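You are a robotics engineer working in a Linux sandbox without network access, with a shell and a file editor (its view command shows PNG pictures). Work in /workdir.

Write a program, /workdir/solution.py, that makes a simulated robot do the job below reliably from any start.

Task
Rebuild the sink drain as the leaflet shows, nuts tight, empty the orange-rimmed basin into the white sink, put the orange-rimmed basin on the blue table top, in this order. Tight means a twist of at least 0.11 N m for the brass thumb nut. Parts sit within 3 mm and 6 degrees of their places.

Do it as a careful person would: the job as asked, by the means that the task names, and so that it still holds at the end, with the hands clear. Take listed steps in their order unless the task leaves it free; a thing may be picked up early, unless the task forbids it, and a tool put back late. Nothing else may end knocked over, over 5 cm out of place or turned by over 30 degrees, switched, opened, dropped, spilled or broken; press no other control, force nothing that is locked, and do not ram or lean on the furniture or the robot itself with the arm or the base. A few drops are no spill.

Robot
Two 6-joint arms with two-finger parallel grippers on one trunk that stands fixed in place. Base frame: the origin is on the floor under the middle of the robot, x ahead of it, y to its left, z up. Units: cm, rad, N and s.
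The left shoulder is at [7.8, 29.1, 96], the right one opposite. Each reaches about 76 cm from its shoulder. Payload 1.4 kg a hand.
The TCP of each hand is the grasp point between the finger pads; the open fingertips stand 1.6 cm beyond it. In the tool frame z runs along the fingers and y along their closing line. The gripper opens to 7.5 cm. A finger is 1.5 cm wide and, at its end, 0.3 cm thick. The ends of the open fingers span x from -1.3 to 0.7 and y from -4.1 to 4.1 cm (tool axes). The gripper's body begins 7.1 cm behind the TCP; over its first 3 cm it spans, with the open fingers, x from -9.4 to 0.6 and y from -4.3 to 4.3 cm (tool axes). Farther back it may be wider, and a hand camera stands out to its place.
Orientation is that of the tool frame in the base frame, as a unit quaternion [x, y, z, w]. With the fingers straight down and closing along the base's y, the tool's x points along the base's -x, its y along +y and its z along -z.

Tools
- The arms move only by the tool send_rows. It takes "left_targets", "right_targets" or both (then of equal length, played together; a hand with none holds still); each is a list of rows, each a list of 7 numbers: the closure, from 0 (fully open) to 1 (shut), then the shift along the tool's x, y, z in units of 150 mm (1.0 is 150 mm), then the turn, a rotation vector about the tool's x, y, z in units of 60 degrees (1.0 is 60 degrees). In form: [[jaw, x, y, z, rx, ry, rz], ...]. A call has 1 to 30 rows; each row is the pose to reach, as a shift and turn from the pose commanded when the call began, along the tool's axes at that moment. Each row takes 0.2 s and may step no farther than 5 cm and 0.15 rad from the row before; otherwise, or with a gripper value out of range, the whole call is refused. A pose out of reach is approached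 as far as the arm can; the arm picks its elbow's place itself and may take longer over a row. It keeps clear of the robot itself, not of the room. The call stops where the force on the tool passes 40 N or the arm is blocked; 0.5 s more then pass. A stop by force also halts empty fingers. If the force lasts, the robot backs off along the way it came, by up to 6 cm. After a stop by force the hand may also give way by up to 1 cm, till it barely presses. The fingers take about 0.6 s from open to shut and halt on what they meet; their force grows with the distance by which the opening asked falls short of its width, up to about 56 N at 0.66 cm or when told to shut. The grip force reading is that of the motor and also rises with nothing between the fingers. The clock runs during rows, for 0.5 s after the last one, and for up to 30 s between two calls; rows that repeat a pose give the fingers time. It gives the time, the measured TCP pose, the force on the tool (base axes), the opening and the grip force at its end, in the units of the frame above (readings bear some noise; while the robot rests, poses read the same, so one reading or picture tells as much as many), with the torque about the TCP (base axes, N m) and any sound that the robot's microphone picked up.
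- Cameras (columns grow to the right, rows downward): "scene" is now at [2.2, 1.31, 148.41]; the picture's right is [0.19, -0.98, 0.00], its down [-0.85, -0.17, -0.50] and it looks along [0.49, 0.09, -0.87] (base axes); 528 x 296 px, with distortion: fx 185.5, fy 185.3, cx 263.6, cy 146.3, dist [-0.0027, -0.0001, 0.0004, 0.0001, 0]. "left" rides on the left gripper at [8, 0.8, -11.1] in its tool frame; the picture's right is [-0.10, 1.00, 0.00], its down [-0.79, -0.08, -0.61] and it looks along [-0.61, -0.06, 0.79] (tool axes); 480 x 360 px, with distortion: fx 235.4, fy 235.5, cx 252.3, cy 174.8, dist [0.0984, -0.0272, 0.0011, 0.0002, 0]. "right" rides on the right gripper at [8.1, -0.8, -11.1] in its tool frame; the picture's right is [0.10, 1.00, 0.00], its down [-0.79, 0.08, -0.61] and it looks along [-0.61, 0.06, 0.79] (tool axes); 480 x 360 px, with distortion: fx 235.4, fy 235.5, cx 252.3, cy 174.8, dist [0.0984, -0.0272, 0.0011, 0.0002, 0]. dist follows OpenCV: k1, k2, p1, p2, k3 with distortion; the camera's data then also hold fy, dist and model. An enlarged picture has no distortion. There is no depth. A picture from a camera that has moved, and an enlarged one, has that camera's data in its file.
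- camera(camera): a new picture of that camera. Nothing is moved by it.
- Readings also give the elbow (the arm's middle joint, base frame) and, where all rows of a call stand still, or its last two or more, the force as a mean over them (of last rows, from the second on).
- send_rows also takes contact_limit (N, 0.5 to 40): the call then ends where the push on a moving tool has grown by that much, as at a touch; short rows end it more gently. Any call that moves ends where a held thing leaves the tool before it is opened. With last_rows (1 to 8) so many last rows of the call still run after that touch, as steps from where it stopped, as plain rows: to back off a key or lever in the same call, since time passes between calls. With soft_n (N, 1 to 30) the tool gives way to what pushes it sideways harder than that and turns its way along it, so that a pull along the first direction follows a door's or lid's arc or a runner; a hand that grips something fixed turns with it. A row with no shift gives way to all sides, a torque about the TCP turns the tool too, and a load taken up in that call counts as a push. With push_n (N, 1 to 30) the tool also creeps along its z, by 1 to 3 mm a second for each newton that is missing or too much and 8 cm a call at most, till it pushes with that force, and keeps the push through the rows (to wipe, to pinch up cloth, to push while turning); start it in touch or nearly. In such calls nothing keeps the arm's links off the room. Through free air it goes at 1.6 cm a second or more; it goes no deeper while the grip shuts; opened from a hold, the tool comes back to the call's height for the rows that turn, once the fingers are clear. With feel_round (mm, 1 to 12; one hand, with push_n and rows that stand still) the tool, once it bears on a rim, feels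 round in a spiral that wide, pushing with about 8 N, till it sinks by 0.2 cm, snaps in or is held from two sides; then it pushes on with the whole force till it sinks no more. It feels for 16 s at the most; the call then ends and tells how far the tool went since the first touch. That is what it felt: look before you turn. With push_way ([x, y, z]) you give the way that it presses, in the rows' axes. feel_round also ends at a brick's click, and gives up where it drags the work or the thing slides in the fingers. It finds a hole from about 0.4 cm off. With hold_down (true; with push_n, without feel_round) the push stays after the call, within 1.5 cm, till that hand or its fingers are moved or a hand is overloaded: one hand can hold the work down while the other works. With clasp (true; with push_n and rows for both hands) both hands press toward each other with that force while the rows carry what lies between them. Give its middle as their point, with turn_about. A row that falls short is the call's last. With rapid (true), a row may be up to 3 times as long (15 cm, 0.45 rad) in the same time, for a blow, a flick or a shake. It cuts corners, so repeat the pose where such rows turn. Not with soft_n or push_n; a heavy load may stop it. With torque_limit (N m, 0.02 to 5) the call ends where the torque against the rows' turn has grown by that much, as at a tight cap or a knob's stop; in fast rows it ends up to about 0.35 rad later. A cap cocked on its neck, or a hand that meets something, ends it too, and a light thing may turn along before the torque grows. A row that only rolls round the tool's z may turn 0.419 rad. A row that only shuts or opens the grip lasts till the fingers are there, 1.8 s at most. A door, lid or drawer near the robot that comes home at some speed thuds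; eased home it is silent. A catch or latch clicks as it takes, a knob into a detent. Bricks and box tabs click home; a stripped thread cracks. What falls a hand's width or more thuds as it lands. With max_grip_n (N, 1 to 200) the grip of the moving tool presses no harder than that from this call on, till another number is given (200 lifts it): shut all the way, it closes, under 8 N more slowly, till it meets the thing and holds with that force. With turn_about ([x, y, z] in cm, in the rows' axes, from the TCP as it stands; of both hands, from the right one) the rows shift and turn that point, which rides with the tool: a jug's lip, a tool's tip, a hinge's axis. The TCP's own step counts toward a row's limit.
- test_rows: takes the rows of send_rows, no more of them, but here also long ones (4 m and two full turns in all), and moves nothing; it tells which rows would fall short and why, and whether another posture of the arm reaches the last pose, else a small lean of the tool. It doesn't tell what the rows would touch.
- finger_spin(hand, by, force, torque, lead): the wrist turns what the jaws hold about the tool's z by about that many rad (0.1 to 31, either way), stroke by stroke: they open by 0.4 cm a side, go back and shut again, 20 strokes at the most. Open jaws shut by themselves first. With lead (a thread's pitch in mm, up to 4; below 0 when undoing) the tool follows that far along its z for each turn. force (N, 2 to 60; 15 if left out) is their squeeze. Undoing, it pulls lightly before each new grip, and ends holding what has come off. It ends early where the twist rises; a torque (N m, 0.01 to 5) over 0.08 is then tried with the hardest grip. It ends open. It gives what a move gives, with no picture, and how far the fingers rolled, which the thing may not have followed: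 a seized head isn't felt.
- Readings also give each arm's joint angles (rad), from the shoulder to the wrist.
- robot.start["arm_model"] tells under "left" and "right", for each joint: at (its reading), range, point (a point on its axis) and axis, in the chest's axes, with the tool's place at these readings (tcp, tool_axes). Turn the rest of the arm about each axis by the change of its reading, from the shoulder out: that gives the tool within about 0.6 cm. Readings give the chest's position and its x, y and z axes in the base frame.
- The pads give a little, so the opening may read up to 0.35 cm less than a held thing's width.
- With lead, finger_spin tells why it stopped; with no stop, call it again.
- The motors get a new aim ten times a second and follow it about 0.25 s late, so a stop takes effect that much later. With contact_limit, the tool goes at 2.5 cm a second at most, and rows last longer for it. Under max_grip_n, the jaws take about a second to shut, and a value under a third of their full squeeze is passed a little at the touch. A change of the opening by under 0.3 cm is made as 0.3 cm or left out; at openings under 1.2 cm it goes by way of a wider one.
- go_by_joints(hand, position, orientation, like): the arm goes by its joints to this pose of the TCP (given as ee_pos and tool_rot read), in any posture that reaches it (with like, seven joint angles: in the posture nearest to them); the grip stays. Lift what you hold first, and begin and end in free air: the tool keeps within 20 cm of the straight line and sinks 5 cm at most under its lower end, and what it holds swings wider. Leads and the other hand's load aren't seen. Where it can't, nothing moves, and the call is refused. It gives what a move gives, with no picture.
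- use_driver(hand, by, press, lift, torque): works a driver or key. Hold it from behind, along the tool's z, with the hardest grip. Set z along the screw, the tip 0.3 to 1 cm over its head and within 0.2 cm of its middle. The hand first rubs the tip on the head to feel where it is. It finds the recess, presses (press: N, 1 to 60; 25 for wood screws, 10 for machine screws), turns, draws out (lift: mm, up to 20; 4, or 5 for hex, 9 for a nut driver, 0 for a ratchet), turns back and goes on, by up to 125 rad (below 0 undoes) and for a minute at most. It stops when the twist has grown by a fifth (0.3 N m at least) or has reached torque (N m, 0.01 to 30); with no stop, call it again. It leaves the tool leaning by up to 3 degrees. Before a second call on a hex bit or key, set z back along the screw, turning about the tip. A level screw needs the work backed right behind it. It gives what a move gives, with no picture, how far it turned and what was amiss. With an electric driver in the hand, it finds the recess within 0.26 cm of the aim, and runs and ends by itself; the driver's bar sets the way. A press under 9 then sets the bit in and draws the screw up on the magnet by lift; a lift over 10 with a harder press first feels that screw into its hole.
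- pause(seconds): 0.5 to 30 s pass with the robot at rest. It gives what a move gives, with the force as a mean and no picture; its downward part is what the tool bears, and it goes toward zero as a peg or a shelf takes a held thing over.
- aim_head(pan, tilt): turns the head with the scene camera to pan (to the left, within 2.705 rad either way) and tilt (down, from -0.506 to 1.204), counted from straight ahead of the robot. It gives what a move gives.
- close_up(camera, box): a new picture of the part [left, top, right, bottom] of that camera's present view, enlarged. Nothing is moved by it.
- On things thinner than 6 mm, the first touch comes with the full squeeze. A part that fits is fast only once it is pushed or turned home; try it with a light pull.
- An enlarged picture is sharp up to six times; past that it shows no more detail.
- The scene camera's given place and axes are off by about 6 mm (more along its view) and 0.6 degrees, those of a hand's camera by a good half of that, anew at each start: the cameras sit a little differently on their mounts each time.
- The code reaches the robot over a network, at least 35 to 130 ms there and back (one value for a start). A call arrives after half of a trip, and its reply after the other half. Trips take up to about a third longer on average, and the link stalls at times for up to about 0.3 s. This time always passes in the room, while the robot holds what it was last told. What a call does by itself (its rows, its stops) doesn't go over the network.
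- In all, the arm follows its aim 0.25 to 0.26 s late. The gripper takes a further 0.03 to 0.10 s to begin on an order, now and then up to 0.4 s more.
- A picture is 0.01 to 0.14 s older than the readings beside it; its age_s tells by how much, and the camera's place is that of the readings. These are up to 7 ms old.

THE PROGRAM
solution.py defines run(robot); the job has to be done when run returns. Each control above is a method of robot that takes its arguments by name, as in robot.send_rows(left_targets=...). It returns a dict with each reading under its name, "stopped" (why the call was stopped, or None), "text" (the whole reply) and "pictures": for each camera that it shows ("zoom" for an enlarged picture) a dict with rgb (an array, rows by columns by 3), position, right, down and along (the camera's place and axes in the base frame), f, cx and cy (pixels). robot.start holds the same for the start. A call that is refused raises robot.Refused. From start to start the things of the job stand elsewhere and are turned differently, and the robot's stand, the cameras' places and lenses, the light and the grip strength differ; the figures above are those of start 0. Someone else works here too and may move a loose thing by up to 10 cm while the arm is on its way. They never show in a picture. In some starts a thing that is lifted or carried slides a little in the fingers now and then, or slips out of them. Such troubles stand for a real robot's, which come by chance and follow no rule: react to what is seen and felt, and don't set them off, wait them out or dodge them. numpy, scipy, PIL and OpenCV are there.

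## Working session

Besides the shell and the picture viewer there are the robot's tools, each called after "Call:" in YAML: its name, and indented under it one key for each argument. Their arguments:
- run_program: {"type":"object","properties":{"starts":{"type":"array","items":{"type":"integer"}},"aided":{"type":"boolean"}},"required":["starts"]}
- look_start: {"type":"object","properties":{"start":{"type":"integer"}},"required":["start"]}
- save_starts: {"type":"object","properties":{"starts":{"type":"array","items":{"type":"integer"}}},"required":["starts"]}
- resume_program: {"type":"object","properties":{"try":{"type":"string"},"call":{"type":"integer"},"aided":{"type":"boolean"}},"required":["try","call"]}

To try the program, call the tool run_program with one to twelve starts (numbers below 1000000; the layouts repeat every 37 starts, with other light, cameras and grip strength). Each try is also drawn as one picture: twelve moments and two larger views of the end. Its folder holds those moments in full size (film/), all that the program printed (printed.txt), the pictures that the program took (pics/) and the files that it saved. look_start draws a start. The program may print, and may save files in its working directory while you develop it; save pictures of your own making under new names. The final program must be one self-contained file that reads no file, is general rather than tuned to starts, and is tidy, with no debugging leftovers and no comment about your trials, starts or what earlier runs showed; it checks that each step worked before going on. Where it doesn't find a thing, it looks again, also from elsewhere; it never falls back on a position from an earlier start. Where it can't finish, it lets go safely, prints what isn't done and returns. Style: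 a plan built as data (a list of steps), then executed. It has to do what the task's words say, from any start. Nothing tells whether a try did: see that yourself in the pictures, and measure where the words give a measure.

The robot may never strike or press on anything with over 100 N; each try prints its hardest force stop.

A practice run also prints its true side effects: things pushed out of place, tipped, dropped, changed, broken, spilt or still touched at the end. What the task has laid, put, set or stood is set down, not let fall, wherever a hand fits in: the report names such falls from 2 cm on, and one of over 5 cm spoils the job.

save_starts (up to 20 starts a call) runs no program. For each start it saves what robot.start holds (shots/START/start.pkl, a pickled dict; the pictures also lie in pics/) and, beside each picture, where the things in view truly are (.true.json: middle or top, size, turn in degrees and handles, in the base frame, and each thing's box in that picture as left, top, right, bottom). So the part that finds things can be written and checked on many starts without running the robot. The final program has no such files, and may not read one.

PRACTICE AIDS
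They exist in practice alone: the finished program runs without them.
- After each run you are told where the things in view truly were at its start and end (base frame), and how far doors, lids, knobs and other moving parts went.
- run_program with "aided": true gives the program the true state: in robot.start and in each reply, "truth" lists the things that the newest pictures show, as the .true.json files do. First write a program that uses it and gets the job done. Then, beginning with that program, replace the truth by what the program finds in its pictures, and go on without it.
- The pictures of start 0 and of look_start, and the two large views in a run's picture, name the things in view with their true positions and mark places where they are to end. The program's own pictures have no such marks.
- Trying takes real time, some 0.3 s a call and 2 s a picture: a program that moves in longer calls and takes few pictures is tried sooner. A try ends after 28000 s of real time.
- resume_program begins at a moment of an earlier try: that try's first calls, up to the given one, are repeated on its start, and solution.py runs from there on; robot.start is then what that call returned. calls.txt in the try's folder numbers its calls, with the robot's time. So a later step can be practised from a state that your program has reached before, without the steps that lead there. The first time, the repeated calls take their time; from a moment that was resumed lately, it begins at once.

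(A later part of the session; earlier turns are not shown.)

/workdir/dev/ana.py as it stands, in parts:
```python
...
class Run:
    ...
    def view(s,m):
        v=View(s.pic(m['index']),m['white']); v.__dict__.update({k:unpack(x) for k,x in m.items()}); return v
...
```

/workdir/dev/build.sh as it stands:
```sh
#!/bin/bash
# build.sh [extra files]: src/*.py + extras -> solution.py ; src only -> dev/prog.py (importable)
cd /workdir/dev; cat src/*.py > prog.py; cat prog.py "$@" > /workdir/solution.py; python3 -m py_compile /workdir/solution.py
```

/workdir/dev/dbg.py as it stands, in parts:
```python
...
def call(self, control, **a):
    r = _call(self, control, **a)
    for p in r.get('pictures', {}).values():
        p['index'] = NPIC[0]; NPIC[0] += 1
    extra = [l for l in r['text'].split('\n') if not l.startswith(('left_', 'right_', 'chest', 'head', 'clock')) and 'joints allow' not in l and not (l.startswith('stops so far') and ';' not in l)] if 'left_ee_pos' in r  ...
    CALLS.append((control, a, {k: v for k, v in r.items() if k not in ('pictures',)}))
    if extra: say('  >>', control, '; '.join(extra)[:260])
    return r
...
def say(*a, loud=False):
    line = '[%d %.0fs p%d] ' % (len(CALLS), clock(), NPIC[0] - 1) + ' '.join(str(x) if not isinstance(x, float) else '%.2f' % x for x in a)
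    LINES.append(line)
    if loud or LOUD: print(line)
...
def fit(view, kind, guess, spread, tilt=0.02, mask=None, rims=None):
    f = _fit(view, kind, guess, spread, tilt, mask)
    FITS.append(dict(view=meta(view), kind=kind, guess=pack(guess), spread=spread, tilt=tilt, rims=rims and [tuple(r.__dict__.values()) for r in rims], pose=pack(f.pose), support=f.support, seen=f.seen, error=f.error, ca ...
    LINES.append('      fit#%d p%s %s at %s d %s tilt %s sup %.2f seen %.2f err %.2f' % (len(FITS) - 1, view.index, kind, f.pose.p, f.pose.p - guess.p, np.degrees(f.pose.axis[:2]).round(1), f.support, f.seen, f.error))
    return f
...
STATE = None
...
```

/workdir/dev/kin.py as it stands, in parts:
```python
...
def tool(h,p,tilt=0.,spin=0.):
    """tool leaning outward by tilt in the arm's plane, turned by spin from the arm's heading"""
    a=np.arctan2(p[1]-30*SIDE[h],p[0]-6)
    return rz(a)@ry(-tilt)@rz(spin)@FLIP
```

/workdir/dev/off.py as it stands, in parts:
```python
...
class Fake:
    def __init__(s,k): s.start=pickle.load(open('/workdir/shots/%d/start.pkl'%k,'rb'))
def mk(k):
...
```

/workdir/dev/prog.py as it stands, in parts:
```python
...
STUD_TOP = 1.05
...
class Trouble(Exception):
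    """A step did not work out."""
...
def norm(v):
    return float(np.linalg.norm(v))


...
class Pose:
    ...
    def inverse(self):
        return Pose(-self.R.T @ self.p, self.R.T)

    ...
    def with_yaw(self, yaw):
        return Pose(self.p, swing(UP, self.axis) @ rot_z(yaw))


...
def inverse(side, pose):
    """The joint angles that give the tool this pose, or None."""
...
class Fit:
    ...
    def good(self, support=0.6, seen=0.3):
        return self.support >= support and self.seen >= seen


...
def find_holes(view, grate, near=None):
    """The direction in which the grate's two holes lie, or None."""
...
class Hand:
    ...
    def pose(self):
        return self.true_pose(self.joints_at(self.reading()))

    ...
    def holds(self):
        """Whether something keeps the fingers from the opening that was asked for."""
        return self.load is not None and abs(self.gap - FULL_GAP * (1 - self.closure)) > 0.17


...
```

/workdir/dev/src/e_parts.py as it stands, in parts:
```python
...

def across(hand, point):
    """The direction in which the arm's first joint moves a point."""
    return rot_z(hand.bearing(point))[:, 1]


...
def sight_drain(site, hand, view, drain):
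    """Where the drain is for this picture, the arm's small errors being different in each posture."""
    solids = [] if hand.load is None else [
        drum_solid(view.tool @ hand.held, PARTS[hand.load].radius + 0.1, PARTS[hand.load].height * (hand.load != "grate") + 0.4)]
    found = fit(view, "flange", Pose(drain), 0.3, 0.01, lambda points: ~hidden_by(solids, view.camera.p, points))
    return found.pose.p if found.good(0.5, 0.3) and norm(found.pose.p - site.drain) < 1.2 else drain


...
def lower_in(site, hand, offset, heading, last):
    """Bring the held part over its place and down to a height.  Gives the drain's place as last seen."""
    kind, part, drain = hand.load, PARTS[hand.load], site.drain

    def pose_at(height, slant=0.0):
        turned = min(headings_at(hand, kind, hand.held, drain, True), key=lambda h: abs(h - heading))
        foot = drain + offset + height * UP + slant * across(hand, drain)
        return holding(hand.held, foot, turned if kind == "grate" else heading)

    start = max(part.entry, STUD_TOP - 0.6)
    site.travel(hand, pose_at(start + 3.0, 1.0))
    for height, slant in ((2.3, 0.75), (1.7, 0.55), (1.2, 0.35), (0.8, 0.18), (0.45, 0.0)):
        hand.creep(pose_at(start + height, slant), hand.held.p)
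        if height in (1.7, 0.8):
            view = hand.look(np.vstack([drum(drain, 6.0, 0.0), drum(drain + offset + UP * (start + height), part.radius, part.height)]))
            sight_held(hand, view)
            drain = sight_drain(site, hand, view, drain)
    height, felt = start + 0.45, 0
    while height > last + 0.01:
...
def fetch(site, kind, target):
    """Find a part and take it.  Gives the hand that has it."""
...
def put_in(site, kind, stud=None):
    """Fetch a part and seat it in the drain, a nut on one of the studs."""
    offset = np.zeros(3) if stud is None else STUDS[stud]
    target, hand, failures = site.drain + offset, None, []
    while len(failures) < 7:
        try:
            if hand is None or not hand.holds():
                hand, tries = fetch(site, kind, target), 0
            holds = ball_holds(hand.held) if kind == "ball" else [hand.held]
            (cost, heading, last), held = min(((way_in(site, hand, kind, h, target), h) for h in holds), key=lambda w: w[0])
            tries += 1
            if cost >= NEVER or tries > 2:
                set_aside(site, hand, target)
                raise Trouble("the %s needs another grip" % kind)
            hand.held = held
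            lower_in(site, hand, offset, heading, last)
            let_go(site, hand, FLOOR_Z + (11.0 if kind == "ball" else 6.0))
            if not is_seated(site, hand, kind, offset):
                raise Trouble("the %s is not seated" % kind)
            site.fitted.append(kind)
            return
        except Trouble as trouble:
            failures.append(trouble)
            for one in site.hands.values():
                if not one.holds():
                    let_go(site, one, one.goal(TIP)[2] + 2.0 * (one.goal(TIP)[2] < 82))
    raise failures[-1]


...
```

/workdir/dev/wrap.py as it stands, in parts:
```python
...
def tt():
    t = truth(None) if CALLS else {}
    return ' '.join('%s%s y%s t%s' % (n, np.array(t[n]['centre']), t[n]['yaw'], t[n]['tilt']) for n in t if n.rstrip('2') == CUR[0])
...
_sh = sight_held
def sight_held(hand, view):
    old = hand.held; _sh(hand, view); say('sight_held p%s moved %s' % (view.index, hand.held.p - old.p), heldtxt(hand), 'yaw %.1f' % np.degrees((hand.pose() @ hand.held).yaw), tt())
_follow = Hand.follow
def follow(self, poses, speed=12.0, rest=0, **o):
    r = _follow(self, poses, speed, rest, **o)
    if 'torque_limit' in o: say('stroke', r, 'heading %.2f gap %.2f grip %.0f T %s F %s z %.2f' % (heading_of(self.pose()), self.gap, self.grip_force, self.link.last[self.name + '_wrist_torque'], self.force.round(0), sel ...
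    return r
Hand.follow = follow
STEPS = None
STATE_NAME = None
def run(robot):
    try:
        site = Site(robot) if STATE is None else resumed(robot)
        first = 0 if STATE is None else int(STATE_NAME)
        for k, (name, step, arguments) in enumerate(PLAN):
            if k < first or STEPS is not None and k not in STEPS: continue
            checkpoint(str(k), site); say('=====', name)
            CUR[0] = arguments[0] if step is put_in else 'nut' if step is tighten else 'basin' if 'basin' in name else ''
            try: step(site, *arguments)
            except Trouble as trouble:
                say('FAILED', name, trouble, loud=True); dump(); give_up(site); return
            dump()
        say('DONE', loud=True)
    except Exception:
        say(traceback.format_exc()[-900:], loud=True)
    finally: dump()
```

```bash
cd /workdir/dev; python3 - <<'E'
p='src/e_parts.py'; s=open(p).read()
a=s.index('def sight_held'); b=s.index('def across')
s=s[:a]+'''def sight_held(hand, view):
    """Bring up to date how the part sits in the hand.  True if the picture shows it."""
    still, slid = (fit(view, hand.load, view.tool @ hand.held, spread, 1e-3 if hand.load == "ball" else tilt)
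                   for spread, tilt in ((0.08, 0.012), (0.5, 0.15)))
    found = slid if slid.support > still.support + 0.15 else still
    if found.good(0.4):
        holes = find_holes(view, found.pose, found.pose.yaw) if hand.load == "grate" else None
        hand.held = view.tool.inverse() @ (found.pose if holes is None else found.pose.with_yaw(holes))
    return found.good(0.4)


'''+s[b:]
s=s.replace('''    start = max(part.entry, STUD_TOP - 0.6)
''','''    start, seen = max(part.entry, STUD_TOP - 0.6), False
''')
s=s.replace('''            sight_held(hand, view)
            drain = sight_drain(site, hand, view, drain)
''','''            seen |= sight_held(hand, view)
            drain = sight_drain(site, hand, view, drain)
    if not seen:
        raise Trouble("the %s is not seen in the fingers" % kind)
''')
s=s.replace('''    target, hand, failures = site.drain + offset, None, []
    while len(failures) < 7:
        try:
            if hand is None or not hand.holds():
                hand, tries = fetch(site, kind, target), 0
''','''    target, tries, failures = site.drain + offset, 0, []
    while len(failures) < 7:
        try:
            hand = next((one for one in site.hands.values() if one.holds()), None)
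            if hand is None:
                hand, tries = fetch(site, kind, target), 0
''')
open(p,'w').write(s)
p='wrap.py'; s=open(p).read()
s=s.replace("old = hand.held; _sh(hand, view); say('sight_held p%s moved %s' % (view.index,","old = hand.held; r = _sh(hand, view); say('sight_held', r, 'p%s moved %s' % (view.index,")
s=s.replace("(hand.pose() @ hand.held).yaw), tt())\n","(hand.pose() @ hand.held).yaw), tt()); return r\n")
import pickle
tab={k:tuple(pickle.load(open('/workdir/shots/%d/start.pkl'%k,'rb'))['left_ee_pos']) for k in range(20)}
s=s.replace("STEPS = None\n","STEPS = None\nBY_START = {}\nEE = %r\n"%tab)
s=s.replace("        first = 0 if","        steps = BY_START.get(min(EE, key=lambda k: norm(np.array(EE[k]) - robot.start['left_ee_pos'])), STEPS) if STATE is None else STEPS\n        first = 0 if")
s=s.replace("STEPS is not None and k not in STEPS","steps is not None and k not in steps")
open(p,'w').write(s)
E
cat > s1.py <<'E'
G, B = [0, 1, 2, 8, 9, 10, 11, 12], [0, 1, 13, 14, 15]
BY_START = {1: G, 4: G, 9: B, 2: B, 12: B, 11: B}
E
./build.sh dbg.py wrap.py s1.py
```

```text
(no output)
```

Call:
run_program:
  starts: [1,4,9,2,12,11]
  aided: true

```text
start 1: the program ran to its end; ended at 670 s after 261 calls; force stops 0; side effects: none; picture: runs/029_start1/film.png
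truly, at the start (base frame, cm): teal trap cup middle [49.6, 16.8, 76.0], turned -38.0 degrees; orange float ball middle [44.6, 33.5, 75.1], turned -16.0 degrees; black seal ring middle [40.5, 25.5, 74.4], turned 169.0 degrees; blue dip funnel middle [58.5, 22.4, 75.7], turned -53.0 degrees; yellow hair sieve middle [39.5, 48.7, 74.7], turned 149.0 degrees; cream drain grate middle [55.4, 37.0, 75.1], turned -18.0 degrees; brass thumb nut middle [36.7, 35.5, 74.7], turned -50.0 degrees; brass thumb nut middle [31.3, 21.0, 74.7], turned -17.0 degrees; orange-rimmed basin middle [52.6, -47.5, 79.8], turned -40.0 degrees; blue table top top [57.9, -5.0, 74.0], turned -90.0 degrees; grey ball rest middle [30.9, 28.0, 74.2], turned -90.0 degrees
truly, at the end (base frame, cm): teal trap cup middle [49.6, 16.8, 76.0], turned -38.0 degrees; orange float ball middle [44.6, 33.5, 75.1], turned -16.0 degrees; black seal ring middle [40.5, 25.5, 74.4], turned 169.0 degrees; blue dip funnel middle [58.5, 22.4, 75.7], turned -53.0 degrees; yellow hair sieve middle [39.5, 48.7, 74.7], turned 149.0 degrees; cream drain grate middle [46.9, -5.1, 67.5], turned -89.0 degrees; brass thumb nut middle [46.9, -8.9, 67.5], turned -117.0 degrees; brass thumb nut middle [46.9, -1.1, 67.5], turned -57.0 degrees; orange-rimmed basin middle [52.6, -47.5, 79.8], turned -40.0 degrees; blue table top top [57.9, -5.0, 74.0], turned -90.0 degrees; grey ball rest middle [30.9, 28.0, 74.2], turned -90.0 degrees
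[261 670s p50] DONE

start 4: the program ran to its end; ended at 704 s after 248 calls; force stops 0; side effects: none; picture: runs/029_start4/film.png
truly, at the start (base frame, cm): teal trap cup middle [56.4, 34.2, 76.0], turned 26.0 degrees; orange float ball middle [45.9, 13.2, 75.1], turned -75.0 degrees; black seal ring middle [46.3, 44.1, 74.4], turned -17.0 degrees; blue dip funnel middle [44.8, 26.6, 75.7], turned -74.0 degrees; yellow hair sieve middle [32.5, 15.2, 74.7], turned 176.0 degrees; cream drain grate middle [60.1, 22.5, 75.1], turned -142.0 degrees; brass thumb nut middle [47.2, 35.8, 74.7], turned -164.0 degrees; brass thumb nut middle [39.4, 17.9, 74.7], turned -144.0 degrees; orange-rimmed basin middle [55.3, -51.2, 79.8], turned 28.0 degrees; blue table top top [62.9, -10.0, 74.0], turned -90.0 degrees; grey ball rest middle [35.9, 23.0, 74.2], turned -90.0 degrees
truly, at the end (base frame, cm): teal trap cup middle [56.4, 34.2, 76.0], turned 26.0 degrees; orange float ball middle [45.9, 13.2, 75.1], turned -75.0 degrees; black seal ring middle [46.3, 44.1, 74.4], turned -17.0 degrees; blue dip funnel middle [44.8, 26.6, 75.7], turned -74.0 degrees; yellow hair sieve middle [32.5, 15.2, 74.7], turned 176.0 degrees; cream drain grate middle [52.0, -10.1, 67.5], turned -90.0 degrees; brass thumb nut middle [51.9, -13.9, 67.5], turned 124.0 degrees; brass thumb nut middle [51.9, -6.1, 67.5], turned 177.0 degrees; orange-rimmed basin middle [55.3, -51.2, 79.8], turned 28.0 degrees; blue table top top [62.9, -10.0, 74.0], turned -90.0 degrees; grey ball rest middle [35.9, 23.0, 74.2], turned -90.0 degrees
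truly, parts that move: long wall tap lever turns from 0 (shut) to 80 (open) degrees: 0 at the start, 0 to 0 on the way, 0 at the end
[248 704s p47] DONE

start 9: the program ran to its end; ended at 155 s after 106 calls; force stops 0; side effects: spilled 145 ml or g; something was spilt; picture: runs/029_start9/film.png
truly, at the start (base frame, cm): teal trap cup middle [20.7, 32.9, 76.0], turned -152.0 degrees; orange float ball middle [20.3, 12.1, 75.1], turned 147.0 degrees; black seal ring middle [27.4, 11.5, 74.4], turned -89.0 degrees; blue dip funnel middle [45.1, 24.1, 75.7], turned 81.0 degrees; yellow hair sieve middle [40.5, 10.3, 74.7], turned 49.0 degrees; cream drain grate middle [36.8, 36.1, 75.1], turned -108.0 degrees; brass thumb nut middle [25.2, 19.5, 74.7], turned 179.0 degrees; brass thumb nut middle [27.7, 27.3, 74.7], turned 4.0 degrees; orange-rimmed basin middle [43.7, -50.5, 79.8], turned 29.0 degrees; blue table top top [47.9, -10.0, 74.0], turned -90.0 degrees; grey ball rest middle [20.9, 23.0, 74.2], turned -90.0 degrees
truly, at the end (base frame, cm): teal trap cup middle [20.7, 32.9, 76.0], turned -152.0 degrees; orange float ball middle [20.3, 12.1, 75.1], turned 147.0 degrees; black seal ring middle [27.4, 11.5, 74.4], turned -89.0 degrees; blue dip funnel middle [45.1, 24.1, 75.7], turned 81.0 degrees; yellow hair sieve middle [40.5, 10.3, 74.7], turned 49.0 degrees; cream drain grate middle [36.8, 36.1, 75.1], turned -108.0 degrees; brass thumb nut middle [25.2, 19.5, 74.7], turned 179.0 degrees; brass thumb nut middle [27.7, 27.3, 74.7], turned 4.0 degrees; orange-rimmed basin middle [46.8, -55.0, 79.8], turned 28.0 degrees; blue table top top [47.9, -10.0, 74.0], turned -90.0 degrees; grey ball rest middle [20.9,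 23.0, 74.2], turned -90.0 degrees
[106 155s p24] DONE

start 2: the program ran to its end; ended at 163 s after 108 calls; force stops 0; side effects: spilled 69 ml or g; something was spilt; picture: runs/029_start2/film.png
truly, at the start (base frame, cm): teal trap cup middle [28.4, 18.5, 76.0], turned 51.0 degrees; orange float ball middle [53.4, 11.5, 75.5], turned -47.0 degrees; black seal ring middle [36.3, 16.5, 74.4], turned 88.0 degrees; blue dip funnel middle [62.3, 20.3, 75.7], turned 109.0 degrees; yellow hair sieve middle [44.2, 22.7, 74.7], turned -106.0 degrees; cream drain grate middle [55.5, 43.1, 75.1], turned 123.0 degrees; brass thumb nut middle [33.5, 41.5, 74.7], turned 119.0 degrees; brass thumb nut middle [42.6, 39.2, 74.7], turned 68.0 degrees; orange-rimmed basin middle [50.1, -48.1, 79.8], turned -15.0 degrees; blue table top top [62.9, -5.0, 74.0], turned -90.0 degrees; grey ball rest middle [35.9, 28.0, 74.2], turned -90.0 degrees
truly, at the end (base frame, cm): teal trap cup middle [28.4, 18.5, 76.0], turned 51.0 degrees; orange float ball middle [53.4, 11.5, 75.5], turned -47.0 degrees; black seal ring middle [36.3, 16.5, 74.4], turned 88.0 degrees; blue dip funnel middle [62.3, 20.3, 75.7], turned 109.0 degrees; yellow hair sieve middle [44.2, 22.7, 74.7], turned -106.0 degrees; cream drain grate middle [55.5, 43.1, 75.1], turned 123.0 degrees; brass thumb nut middle [33.5, 41.5, 74.7], turned 119.0 degrees; brass thumb nut middle [42.6, 39.2, 74.7], turned 68.0 degrees; orange-rimmed basin middle [50.3, -48.3, 79.8], turned -17.0 degrees; blue table top top [62.9, -5.0, 74.0], turned -90.0 degrees; grey ball rest middle [35.9, 28.0, 74.2], turned -90.0 degrees
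[108 163s p24] DONE

start 12: the program ran to its end; ended at 118 s after 73 calls; force stops 0; side effects: utility basin tipped; spilled 55 ml or g; utility basin is still touched; something was spilt; picture: runs/029_start12/film.png
truly, at the start (base frame, cm): teal trap cup middle [57.8, 35.9, 76.0], turned 39.0 degrees; orange float ball middle [28.5, 23.5, 75.1], turned -21.0 degrees; black seal ring middle [35.1, 31.4, 74.4], turned -156.0 degrees; blue dip funnel middle [46.5, 37.9, 75.7], turned -77.0 degrees; yellow hair sieve middle [45.9, 29.3, 74.7], turned 115.0 degrees; cream drain grate middle [52.1, 50.9, 75.1], turned 93.0 degrees; brass thumb nut middle [33.7, 52.6, 74.7], turned -61.0 degrees; brass thumb nut middle [34.3, 48.8, 74.7], turned -92.0 degrees; orange-rimmed basin middle [50.9, -34.2, 79.8], turned -34.0 degrees; blue table top top [62.9, 5.0, 74.0], turned -90.0 degrees; grey ball rest middle [35.9, 38.0, 74.2], turned -90.0 degrees
truly, at the end (base frame, cm): teal trap cup middle [57.8, 35.9, 76.0], turned 39.0 degrees; orange float ball middle [28.5, 23.5, 75.1], turned -21.0 degrees; black seal ring middle [35.1, 31.4, 74.4], turned -156.0 degrees; blue dip funnel middle [46.5, 37.9, 75.7], turned -77.0 degrees; yellow hair sieve middle [45.9, 29.3, 74.7], turned 115.0 degrees; cream drain grate middle [52.1, 50.9, 75.1], turned 93.0 degrees; brass thumb nut middle [33.7, 52.6, 74.7], turned -61.0 degrees; brass thumb nut middle [34.3, 48.8, 74.7], turned -92.0 degrees; orange-rimmed basin middle [40.0, 4.3, 80.6], turned 21.0 degrees; blue table top top [62.9, 5.0, 74.0], turned -90.0 degrees; grey ball rest middle [35.9, 38.0, 74.2], turned -90.0 degrees
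[66 110s p18] FAILED empty the basin into the sink the arm was stopped with the basin
The right hand is not clear: send_rows was refused: row 1 steps farther than a row can; nothing moved.

start 11: the program ran to its end; ended at 156 s after 106 calls; force stops 0; side effects: spilled 98 ml or g; something was spilt; picture: runs/029_start11/film.png
truly, at the start (base frame, cm): teal trap cup middle [32.4, 35.2, 76.0], turned -114.0 degrees; orange float ball middle [21.4, 16.0, 75.1], turned 162.0 degrees; black seal ring middle [50.1, 42.0, 74.4], turned -57.0 degrees; blue dip funnel middle [27.3, 15.7, 75.7], turned 178.0 degrees; yellow hair sieve middle [43.0, 12.0, 74.7], turned 175.0 degrees; cream drain grate middle [49.3, 21.6, 75.1], turned -87.0 degrees; brass thumb nut middle [23.1, 32.2, 74.7], turned 64.0 degrees; brass thumb nut middle [33.9, 19.5, 74.7], turned -109.0 degrees; orange-rimmed basin middle [52.9, -44.6, 79.8], turned 176.0 degrees; blue table top top [52.9, -10.0, 74.0], turned -90.0 degrees; grey ball rest middle [25.9, 23.0, 74.2], turned -90.0 degrees
truly, at the end (base frame, cm): teal trap cup middle [32.4, 35.2, 76.0], turned -114.0 degrees; orange float ball middle [21.4, 16.0, 75.1], turned 162.0 degrees; black seal ring middle [50.1, 42.0, 74.4], turned -57.0 degrees; blue dip funnel middle [27.3, 15.7, 75.7], turned 178.0 degrees; yellow hair sieve middle [43.0, 12.0, 74.7], turned 175.0 degrees; cream drain grate middle [49.3, 21.6, 75.1], turned -87.0 degrees; brass thumb nut middle [23.1, 32.2, 74.7], turned 64.0 degrees; brass thumb nut middle [33.9, 19.5, 74.7], turned -109.0 degrees; orange-rimmed basin middle [57.2, -45.5, 79.8], turned 177.0 degrees; blue table top top [52.9, -10.0, 74.0], turned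 -90.0 degrees; grey ball rest middle [25.9, 23.0, 74.2], turned -90.0 degrees
[106 156s p24] DONE
```

```bash
cd /workdir; ls -la --time-style=full-iso runs/029*/lines.txt runs/029*/solution.py | cut -c30-
```

```text
5 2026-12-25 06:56:06.853050810 +0000 runs/029_start1/lines.txt
7 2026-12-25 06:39:57.994412374 +0000 runs/029_start1/solution.py
2 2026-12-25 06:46:06.618068632 +0000 runs/029_start11/lines.txt
7 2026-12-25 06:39:21.052311404 +0000 runs/029_start11/solution.py
8 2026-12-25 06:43:51.271841521 +0000 runs/029_start12/lines.txt
7 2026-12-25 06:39:58.404805486 +0000 runs/029_start12/solution.py
8 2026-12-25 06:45:19.512944672 +0000 runs/029_start2/lines.txt
7 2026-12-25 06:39:20.869993464 +0000 runs/029_start2/solution.py
9 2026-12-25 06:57:44.971419775 +0000 runs/029_start4/lines.txt
7 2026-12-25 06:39:19.394669165 +0000 runs/029_start4/solution.py
0 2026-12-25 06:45:21.046794508 +0000 runs/029_start9/lines.txt
7 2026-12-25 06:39:21.215469343 +0000 runs/029_start9/solution.py
```

```bash
cd /workdir; grep -v "fit#" runs/029_start2/lines.txt | sed -n '/empty the basin/,$p' | sed 's/\[\s*/[/g; s/  */ /g' | cut -c1-250
```

```text
[24 43s p12] ===== empty the basin into the sink
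[24 43s p12] > grip_basin 
[28 50s p14] < basin_in p14 = [47.89 -48.99 75.46] basin[50.1 -48.1 79.8] y-15.0 t0
[28 50s p14] < find_basin = [47.89 -48.99 74. ] basin[50.1 -48.1 79.8] y-15.0 t0
[31 55s p15] < basin_in p15 = [48.66 -50.34 74.11] basin[50.1 -48.1 79.8] y-15.0 t0
[31 55s p15] < plan_pour R [48.66 -50.34 74.11] -0.27 = (-2.39 (-1 -90 -45 -45) (0 0)) basin[50.1 -48.1 79.8] y-15.0 t0
[33 60s p15] creep r tip [36.79 -61.6 88.03] miss [-0.06 0.13 -0.28] F [-1. -0. 1.] gap 4.98 basin[50.1 -48.1 79.8] y-15.0 t0
[34 60s p16] < sight_rim R P[48.66 -50.34 74.11] t0.00 0.50 0.01 = P[48.37 -50.19 73.58] t0.03 basin[50.1 -48.1 79.8] y-15.0 t0
[35 62s p16] creep r tip [37.08 -60.67 86.17] miss [0.02 -0.02 -0.16] F [1. -3. 0.] gap 4.98 basin[50.1 -48.1 79.8] y-15.0 t0
[36 63s p16] creep r tip [38.02 -59.92 84.49] miss [-0.04 0.06 -0.06] F [-0. 0. 1.] gap 4.98 basin[50.1 -48.1 79.8] y-15.0 t0
[37 65s p16] creep r tip [38.88 -59.09 82.87] miss [-0.02 0.05 -0.04] F [-0. -1. 1.] gap 4.98 basin[50.1 -48.1 79.8] y-15.0 t0
[38 66s p16] creep r tip [39.8 -58.27 81.27] miss [-0.05 0.05 -0.03] F [0. -1. 0.] gap 4.98 basin[50.1 -48.1 79.8] y-15.0 t0
[39 68s p16] set_gap r 0.00 -> 1.98 53N basin[50.1 -48.4 80.2] y-16.0 t2
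[39 68s p16] < grip_basin = ((-1 -90 -45 -45) (0 0)) basin[50.1 -48.4 80.2] y-16.0 t2
[40 69s p16] bear True miss [-0.32 -0.07 0.25] 0.012 sag [-0. -0.01 -0. 0.02 0.01 -0. ] F [1. 1. 2.] gap 1.98 held [48.73 -50.08 74.1 ] ax[-0.6 0.1] basin[50.2 -48.4 80.1] y-16.0 t2
[41 70s p16] bear True miss [0.18 0.1 0.76] 0.029 sag [-0.01 -0.01 -0.01 0.03 -0.02 0.01] F [1. 1. -3.] gap 1.98 held [48.01 -50.47 73.86] ax[1. 1.3] basin[49.6 -48.6 79.8] y-16.0 t0
[42 72s p16] bear True miss [0.77 0.09 1.06] 0.039 sag [-0. -0.02 -0.02 0.03 -0.04 0.02] F [-0. 0. -4.] gap 1.98 held [47.26 -50.37 74.18] ax[2.2 0.5] basin[48.9 -48.6 80. ] y-16.0 t1
[43 73s p16] bear True miss [1.02 -0.25 1.4 ] 0.055 sag [-0. -0.04 -0.03 0.01 -0.07 0.03] F [1. 0. -5.] gap 1.98 held [46.89 -49.91 74.52] ax[3.1 -0.4] basin[48.6 -48.4 80.3] y-17.0 t3
[44 74s p16] bear True miss [0.69 -0.02 0.82] 0.049 sag [-0. -0.04 -0.03 -0. -0.11 0.04] F [-2. 2. -7.] gap 1.98 held [47.35 -50.32 75.68] ax[2.7 0.2] basin[48.9 -48.9 81.4] y-17.0 t2
[45 75s p16] bear True miss [0.49 0.24 0.23] 0.035 sag [-0. -0.04 -0.03 -0.01 -0.13 0.04] F [0. 0. -6.] gap 1.98 held [47.71 -50.67 76.94] ax[1.7 0.8] basin[49.3 -49.1 82.7] y-17.0 t1
[46 76s p16] bear True miss [-0.03 0.15 -0.18] 0.010 sag [0. -0.03 -0.03 -0.01 -0.13 0.04] F [1. -0. -6.] gap 1.98 held [48.47 -50.44 77.73] ax[-0.2 0.5] basin[49.8 -49. 83.4] y-16.0 t1
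[47 76s p17] < sight_rim R P[48.47 -50.44 77.73] t0.01 0.80 0.06 = None basin[49.8 -49. 83.4] y-16.0 t1
[48 78s p17] bear True miss [0.02 -0.21 0.15] 0.016 sag [-0. -0.04 -0.03 -0.02 -0.13 0.04] F [1. -1. -7.] gap 1.98 held [47.53 -44.92 77.51] ax[0.3 -0.7] basin[48.9 -43.6 83.2] y-16.0 t2
[49 80s p17] bear True miss [0.32 -0.45 -0.05] 0.016 sag [-0. -0.03 -0.04 -0.03 -0.12 0.04] F [-1. 1. -7.] gap 1.98 held [46.62 -39.88 77.77] ax[0.4 -0.8] basin[48. -38.6 83.5] y-16.0 t2
[50 82s p17] bear True miss [0.14 -0.13 0.01] 0.011 sag [-0. -0.03 -0.03 -0.04 -0.12 0.04] F [2. -1. -8.] gap 1.98 held [46.11 -35.37 77.7 ] ax[0.4 -0.5] basin[47.4 -34. 83.4] y-16.0 t1
[51 84s p17] bear True miss [0.41 -0.4 0.32] 0.028 sag [-0. -0.04 -0.04 -0.05 -0.11 0.04] F [1. -2. -6.] gap 1.98 held [44.98 -30.08 77.39] ax[1.1 -1. ] basin[46.4 -28.8 83.1] y-15.0 t2
[52 85s p17] bear True miss [0.61 -0.5 0.18] 0.034 sag [-0. -0.03 -0.04 -0.08 -0.1 0.05] F [1. -0. -6.] gap 1.98 held [44.05 -25.06 77.57] ax[1.3 -1.3] basin[45.4 -23.9 83.3] y-15.0 t2
[53 87s p17] bear True miss [0.71 -0.4 0.42] 0.042 sag [-0. -0.04 -0.04 -0.1 -0.08 0.04] F [0. 0. -6.] gap 1.98 held [43.18 -20.32 77.28] ax[2. -1.4] basin[44.5 -19.1 82.8] y-15.0 t3
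[54 89s p17] bear True miss [0.65 -0.4 0.49] 0.034 sag [-0.01 -0.04 -0.04 -0.12 -0.07 0.04] F [1. 0. -6.] gap 1.98 held [42.52 -15.51 77.16] ax[1.6 -0.4] basin[43.8 -14.2 82.6] y-14.0 t2
[55 91s p17] bear True miss [0.83 -0.18 0.48] 0.041 sag [-0. -0.04 -0.05 -0.14 -0.05 0.04] F [-1. -1. -7.] gap 1.98 held [41.6 -10.81 77.19] ax[2. -0.7] basin[42.8 -9.6 82.5] y-13.0 t3
[56 92s p17] bear True miss [0.63 -0.26 0.17] 0.029 sag [-0.01 -0.04 -0.05 -0.15 -0.03 0.04] F [-1. -0. -7.] gap 1.98 held [41.24 -5.89 77.65] ax[1.2 -0.6] basin[42.4 -4.7 82.8] y-13.0 t2
[57 94s p17] bear True miss [0.3 -0.36 0.12] 0.029 sag [-0.01 -0.04 -0.05 -0.15 -0.01 0.04] F [-0. -0. -7.] gap 1.98 held [40.91 -0.9 77.78] ax[1.1 -0.7] basin[42. 0.3 82.9] y-13.0 t2
[58 96s p17] bear True miss [0.22 -0.26 0.09] 0.026 sag [-0. -0.04 -0.05 -0.15 0.01 0.04] F [0. -0. -6.] gap 1.98 held [40.34 3.85 77.89] ax[0.9 -0.8] basin[41.4 5. 82.8] y-13.0 t1
[59 98s p17] bear True miss [0. 0.09 0.21] 0.018 sag [-0.01 -0.04 -0.05 -0.15 0. 0.03] F [-0. 0. -7.] gap 1.98 held [39.6 4.5 79.9] ax[7.9 -8.1] basin[41.2 5. 84.7] y-14.0 t11
[60 99s p17] bear True miss [-0.37 0.29 0.09] 0.028 sag [-0.01 -0.05 -0.05 -0.15 -0.01 0.02] F [-0. 0. -7.] gap 1.98 held [39.12 5.15 81.97] ax[15.3 -15.6] basin[41.6 4.8 86.4] y-14.0 t22
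[61 101s p17] bear True miss [-0.53 0.22 -0.28] 0.037 sag [-0.01 -0.04 -0.05 -0.15 -0.04 0.01] F [-1. -0. -6.] gap 1.98 held [39.09 5.64 83.9 ] ax[19.5 -21.3] basin[42. 4.7 88. ] y-12.0 t30
[62 101s p18] < sight_rim R P[39.09 5.64 83.9 ] t0.53 0.80 0.06 = None basin[42. 4.7 88. ] y-12.0 t30
[63 102s p18] bear True miss [-0.64 0.18 0.01] 0.031 sag [-0.01 -0.04 -0.05 -0.14 -0.06 -0. ] F [0. -0. -5.] gap 1.98 held [39. 5.85 84.83] ax[24.8 -26.3] basin[42.6 4.4 88.4] y-9.0 t39
[64 103s p18] bear True miss [-0.45 0.11 0.03] 0.030 sag [-0.01 -0.04 -0.05 -0.13 -0.08 -0.01] F [-0. 0. -6.] gap 1.98 held [38.84 5.86 85.55] ax[27.8 -29.1] basin[42.7 4.2 88.7] y-6.0 t45
[65 105s p18] bear True miss [-0.62 0.07 -0.11] 0.030 sag [-0.01 -0.03 -0.05 -0.11 -0.1 -0.03] F [1. 1. -6.] gap 1.98 held [39.25 5.75 86.49] ax[30.3 -32.2] basin[43.4 3.7 89.2] y-3.0 t51
[66 106s p18] bear True miss [-0.58 0.06 0.04] 0.021 sag [-0. -0.04 -0.04 -0.1 -0.11 -0.03] F [-4. -1. -5.] gap 1.98 held [39.35 5.48 86.91] ax[33.3 -34.1] basin[43.8 3.3 89.2] y1.0 t56
[67 106s p19] < sight_rim R P[39.35 5.48 86.91] t0.98 0.80 0.06 = None basin[43.8 3.3 89.2] y1.0 t56
[68 107s p19] bear True miss [-0.53 -0.07 -0.41] 0.036 sag [-0. -0.03 -0.04 -0.08 -0.12 -0.03] F [-0. 0. -6.] gap 1.98 held [39.79 5.22 88.22] ax[34.9 -36.4] basin[44.5 2.8 90. ] y7.0 t62
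[69 108s p19] bear True miss [-0.67 -0.22 -0.66] 0.051 sag [-0.01 -0.03 -0.03 -0.05 -0.11 -0.03] F [-2. 0. -4.] gap 1.98 held [40.32 4.9 90.31] ax[37. -37.9] basin[45.3 2.4 91.6] y14.0 t68
[70 110s p19] bear True miss [-0.53 -0.14 -0.91] 0.062 sag [-0. -0.01 -0.03 -0.02 -0.09 -0.03] F [-1. 0. -2.] gap 1.96 held [40.88 4.13 92.16] ax[38.3 -39.3] basin[46. 1.5 93. ] y21.0 t73
[71 111s p19] bear True miss [-0.39 -0.03 -0.46] 0.033 sag [-0. -0.01 -0.02 -0.01 -0.08 -0.03] F [-0. 1. -3.] gap 1.95 held [41.5 3.18 92.86] ax[39.6 -40.2] basin[46.7 0.6 93.1] y29.0 t80
[72 111s p20] < sight_rim R P[41.5 3.18 92.86] t1.39 0.80 0.06 = P[41.16 2.91 92.73] t1.40 basin[46.7 0.6 93.1] y29.0 t80
[73 112s p20] bear True miss [-0.27 -0.04 -0.36] 0.022 sag [-0. -0.01 -0.02 0. -0.07 -0.03] F [-1. 0. -2.] gap 1.95 held [42.25 2.29 93.85] ax[40.2 -40.6] basin[47.8 -0.1 93.6] y37.0 t86
[74 113s p20] bear True miss [-0.06 -0.14 -0.06] 0.010 sag [-0.01 -0. -0.03 0.03 -0.07 -0.04] F [-0. 1. -1.] gap 1.95 held [43.03 1.4 94.39] ax[40.3 -40.7] basin[48.6 -1. 93.6] y46.0 t91
[75 114s p20] bear True miss [-0.14 0.08 -0.22] 0.008 sag [-0. -0. -0.03 0.03 -0.06 -0.04] F [-1. 0. -2.] gap 1.95 held [44.17 0.12 95.49] ax[40. -40.3] basin[49.8 -2.2 94.1] y56.0 t97
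[77 120s p20] bear True miss [0.03 0.07 0.4 ] 0.012 sag [-0. -0.02 -0.02 0.02 -0.06 -0.03] F [1. 0. -2.] gap 1.94 held [41.43 2.58 92.35] ax[40.5 -40.1] basin[47.1 0. 92.3] y34.0 t84
[78 121s p20] bear True miss [0.38 0.03 0.13] 0.021 sag [-0. -0.02 -0.02 -0. -0.05 -0.02] F [2. -0. -3.] gap 1.94 held [39.05 4.52 89.34] ax[38.7 -37.6] basin[44.6 2.2 90.6] y15.0 t70
[79 122s p20] bear True miss [0.41 0.08 0.06] 0.021 sag [-0. -0.02 -0.02 -0.03 -0.04 -0.01] F [1. 0. -2.] gap 1.94 held [37.76 5.68 86.67] ax[34.4 -32.9] basin[42.8 3.8 89.3] y1.0 t56
[80 124s p20] bear True miss [0.48 -0.03 0.12] 0.020 sag [-0. -0.02 -0.02 -0.04 -0.04 -0. ] F [1. 0. -3.] gap 1.94 held [37.21 6.32 84.93] ax[28. -26.7] basin[41.6 5. 88.6] y-6.0 t42
[81 125s p20] bear True miss [0.42 0. 0.21] 0.020 sag [-0. -0.02 -0.02 -0.05 -0.03 -0. ] F [2. 3. -3.] gap 1.95 held [37.53 6.04 82.69] ax[20. -18.8] basin[41. 5.6 87.1] y-11.0 t28
[82 126s p20] bear True miss [0.3 -0.14 -0.2 ] 0.022 sag [-0. -0.02 -0.02 -0.04 -0.01 0.01] F [-0. 0. -2.] gap 1.95 held [38.65 5.37 80.85] ax[10.2 -10.2] basin[41.2 5.8 85.9] y-12.0 t14
[83 128s p20] bear True miss [0.26 -0.13 0.03] 0.018 sag [-0. -0.02 -0.02 -0.05 0. 0.01] F [-0. 0. -2.] gap 1.95 held [40.37 3.57 77.85] ax[0.7 -0. ] basin[41.9 5.1 83.1] y-13.0 t0
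[83 128s p20] CHECK 14 call 83
[83 128s p20] ===== put the basin on the table top
[84 128s p21] < sight_rim R P[40.37 3.57 77.85] t0.01 0.80 0.06 = None basin[41.9 5.1 83.1] y-13.0 t0
[85 130s p21] bear True miss [0. 0. 0.22] 0.010 sag [-0. -0.02 -0.02 -0.06 0. 0.01] F [0. 0. -2.] gap 1.94 held [41.47 -1.6 77.63] ax[0.2 0.5] basin[42.8 0.2 83. ] y-14.0 t1
[86 132s p21] bear True miss [-0.05 0.08 0.1 ] 0.009 sag [-0.01 -0.03 -0.02 -0.05 -0.01 0.01] F [2. 1. -2.] gap 1.94 held [42.34 -6.59 77.8 ] ax[-0.2 0.4] basin[43.6 -4.8 83.2] y-14.0 t1
[87 133s p21] bear True miss [-0.1 0.16 0.02] 0.014 sag [-0.01 -0.03 -0.02 -0.05 -0.02 0.01] F [-1. 0. -1.] gap 1.94 held [43.11 -11.56 77.86] ax[-0.5 0.6] basin[44.4 -9.8 83.4] y-15.0 t1
[88 135s p21] bear True miss [-0.1 0.15 -0.17] 0.013 sag [-0.01 -0.02 -0.02 -0.04 -0.02 0.01] F [-0. 1. -3.] gap 1.94 held [43.83 -16.39 78.08] ax[-0.6 0.2] basin[45.1 -14.6 83.8] y-15.0 t1
[89 137s p21] bear True miss [-0.23 0.21 -0.22] 0.017 sag [-0. -0.02 -0.02 -0.03 -0.03 0.01] F [-1. 1. -2.] gap 1.94 held [44.66 -21.33 78.09] ax[-0.8 0.5] basin[46. -19.4 83.9] y-15.0 t1
[90 139s p21] bear True miss [-0.22 0.23 -0.09] 0.019 sag [-0. -0.01 -0.03 -0.02 -0.04 0.02] F [-0. 1. -2.] gap 1.94 held [45.32 -26.24 77.89] ax[-0.8 0.7] basin[46.7 -24.3 83.8] y-15.0 t1
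[91 141s p21] bear True miss [-0.18 0.23 -0.14] 0.015 sag [-0. -0.01 -0.03 -0.01 -0.04 0.01] F [-1. -0. -2.] gap 1.94 held [45.96 -31.11 77.9 ] ax[-0.6 0.4] basin[47.4 -29.2 83.8] y-16.0 t2
[92 143s p21] bear True miss [-0.21 0.27 -0.16] 0.017 sag [-0. -0.01 -0.02 -0.01 -0.05 0.01] F [-0. 1. -1.] gap 1.94 held [46.56 -36.03 77.73] ax[-0.1 1. ] basin[48.1 -34. 83.7] y-16.0 t1
[93 144s p21] bear True miss [-0.14 0.2 0. ] 0.011 sag [-0. -0.01 -0.02 -0. -0.05 0.02] F [0. 0. -2.] gap 1.94 held [47.2 -40.74 77.64] ax[-0.4 0.5] basin[48.7 -38.8 83.7] y-16.0 t2
[94 146s p21] bear True miss [-0.04 0.11 -0.08] 0.005 sag [-0. -0.01 -0.02 0. -0.05 0.02] F [-1. 3. -2.] gap 1.94 held [47.75 -45.45 77.71] ax[-0.2 0.2] basin[49.3 -43.6 83.7] y-16.0 t2
[95 148s p21] bear True miss [-0.02 0.08 -0.04] 0.008 sag [-0. -0.01 -0.02 0. -0.05 0.01] F [-0. 1. -4.] gap 1.94 held [48.42 -50.37 77.56] ax[0.1 0.3] basin[50. -48.4 83.5] y-17.0 t1
[96 148s p22] < sight_rim R P[48.42 -50.37 77.56] t0.01 0.80 0.06 = None basin[50. -48.4 83.5] y-17.0 t1
[97 149s p22] bear True miss [-0.06 0.09 -0.12] 0.002 sag [-0. -0.01 -0.02 0. -0.05 0.01] F [-1. 0. -2.] gap 1.94 held [48.44 -50.27 76.71] ax[-0. -0.1] basin[50.1 -48.3 82.7] y-16.0 t2
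[98 150s p22] bear True miss [-0.04 0.07 -0.1 ] 0.005 sag [-0. -0.01 -0.02 0. -0.05 0.01] F [-0. -1. -1.] gap 1.94 held [48.45 -50.28 75.68] ax[-0.2 0.2] basin[50. -48.3 81.7] y-16.0 t2
[99 152s p22] bear True miss [0.11 -0.01 0.1 ] 0.002 sag [0. -0.01 -0.02 0.01 -0.05 0.01] F [-2. 4. -2.] gap 1.94 held [48.27 -50.17 74.69] ax[-0. -0.1] basin[49.9 -48.2 80.7] y-16.0 t2
[100 153s p22] bear True miss [-0.04 -0.01 0.06] 0.003 sag [0. -0.01 -0.02 0.01 -0.05 0.01] F [-0. 1. -3.] gap 1.94 held [48.42 -50.14 74.15] ax[-0.1 -0.1] basin[50. -48.3 80.1] y-16.0 t2
[103 156s p22] > release_basin 
[104 157s p22] set_gap r 5.00 -> 5.04 0N basin[50.3 -48.3 79.8] y-17.0 t0
[105 160s p22] < release_basin = None basin[50.3 -48.3 79.8] y-17.0 t0
[108 163s p24] < basin_in p24 = [48.08 -49.23 75.44] basin[50.3 -48.3 79.8] y-17.0 t0
[108 163s p24] < find_basin = [48.08 -49.23 74. ] basin[50.3 -48.3 79.8] y-17.0 t0
[108 163s p24] CHECK 15 call 108
[108 163s p24] ===== take the hands away
[108 163s p24] DONE
```

View /workdir/runs/029_start2/film.png

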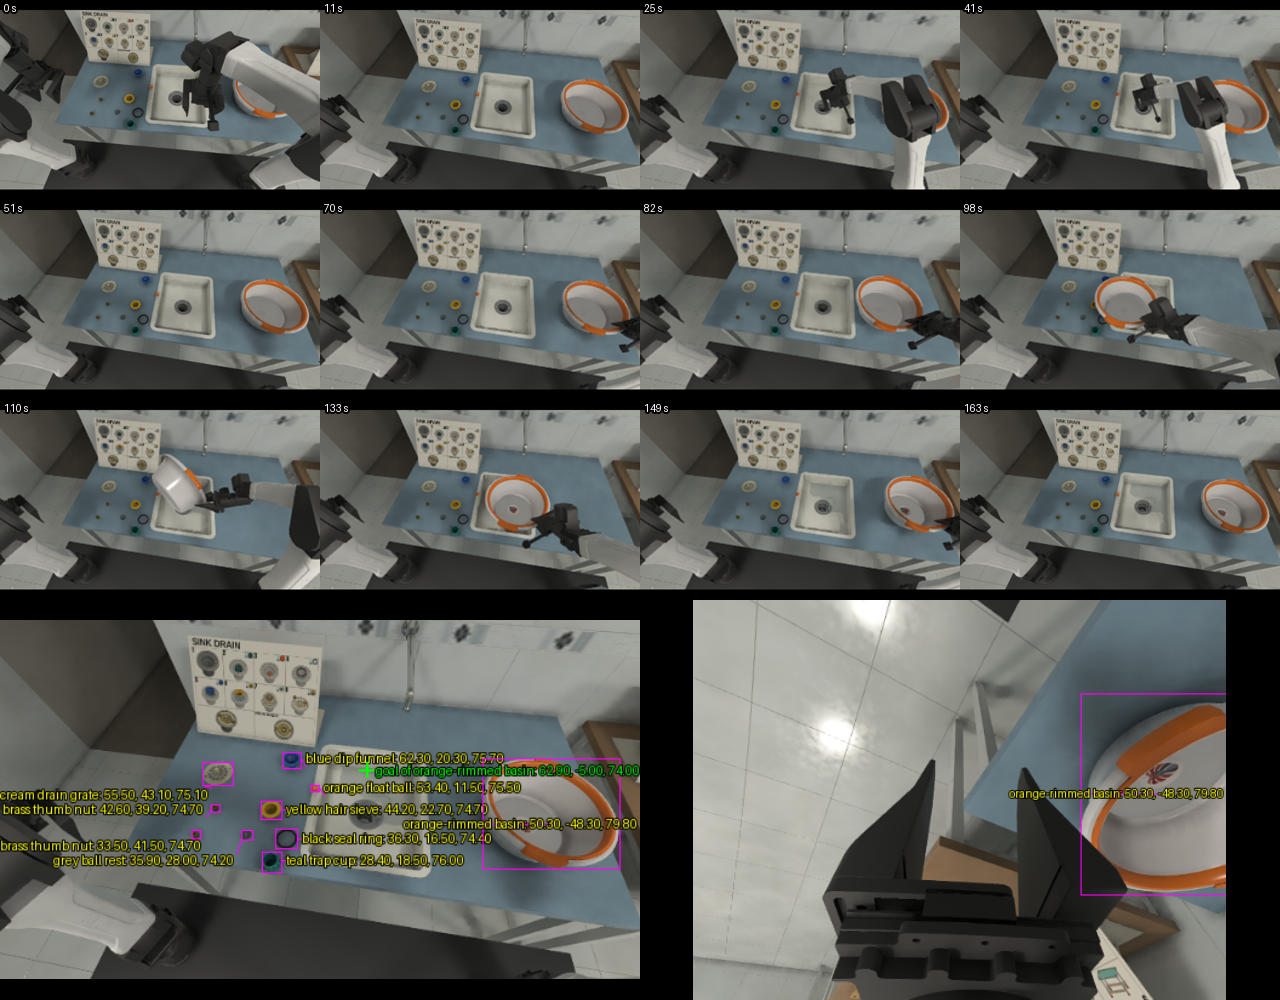

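```bash
cd /workdir; ls runs/029_start2/film runs/029_start11/film; cat runs/029_start2/printed.txt; python3 - <<'E'
import cv2,glob,numpy as np
ims=[]
for k in (2,11,9):
    f=sorted(glob.glob('/workdir/runs/029_start%d/film/*.png'%k))
    row=[cv2.imread(x) for x in (f[7],f[8],f[11])]; print(row[0].shape)
    h,w=row[0].shape[:2]
    ims.append(np.hstack([cv2.resize(r[int(h*.1):int(h*.85),int(w*.25):int(w*.9)],(520,338),interpolation=cv2.INTER_CUBIC) for r in row]))
cv2.imwrite('/workdir/m.png',np.vstack(ims))
E
```

```text
runs/029_start11/film:
00_0s.png
01_11s.png
02_23s.png
03_39s.png
04_47s.png
05_64s.png
06_75s.png
07_94s.png
08_105s.png
09_128s.png
10_143s.png
11_156s.png

runs/029_start2/film:
00_0s.png
01_11s.png
02_25s.png
03_41s.png
04_51s.png
05_70s.png
06_82s.png
07_98s.png
08_110s.png
09_133s.png
10_149s.png
11_163s.png
[108 163s p24] DONE
(400, 640, 3)
(400, 640, 3)
(400, 640, 3)
```

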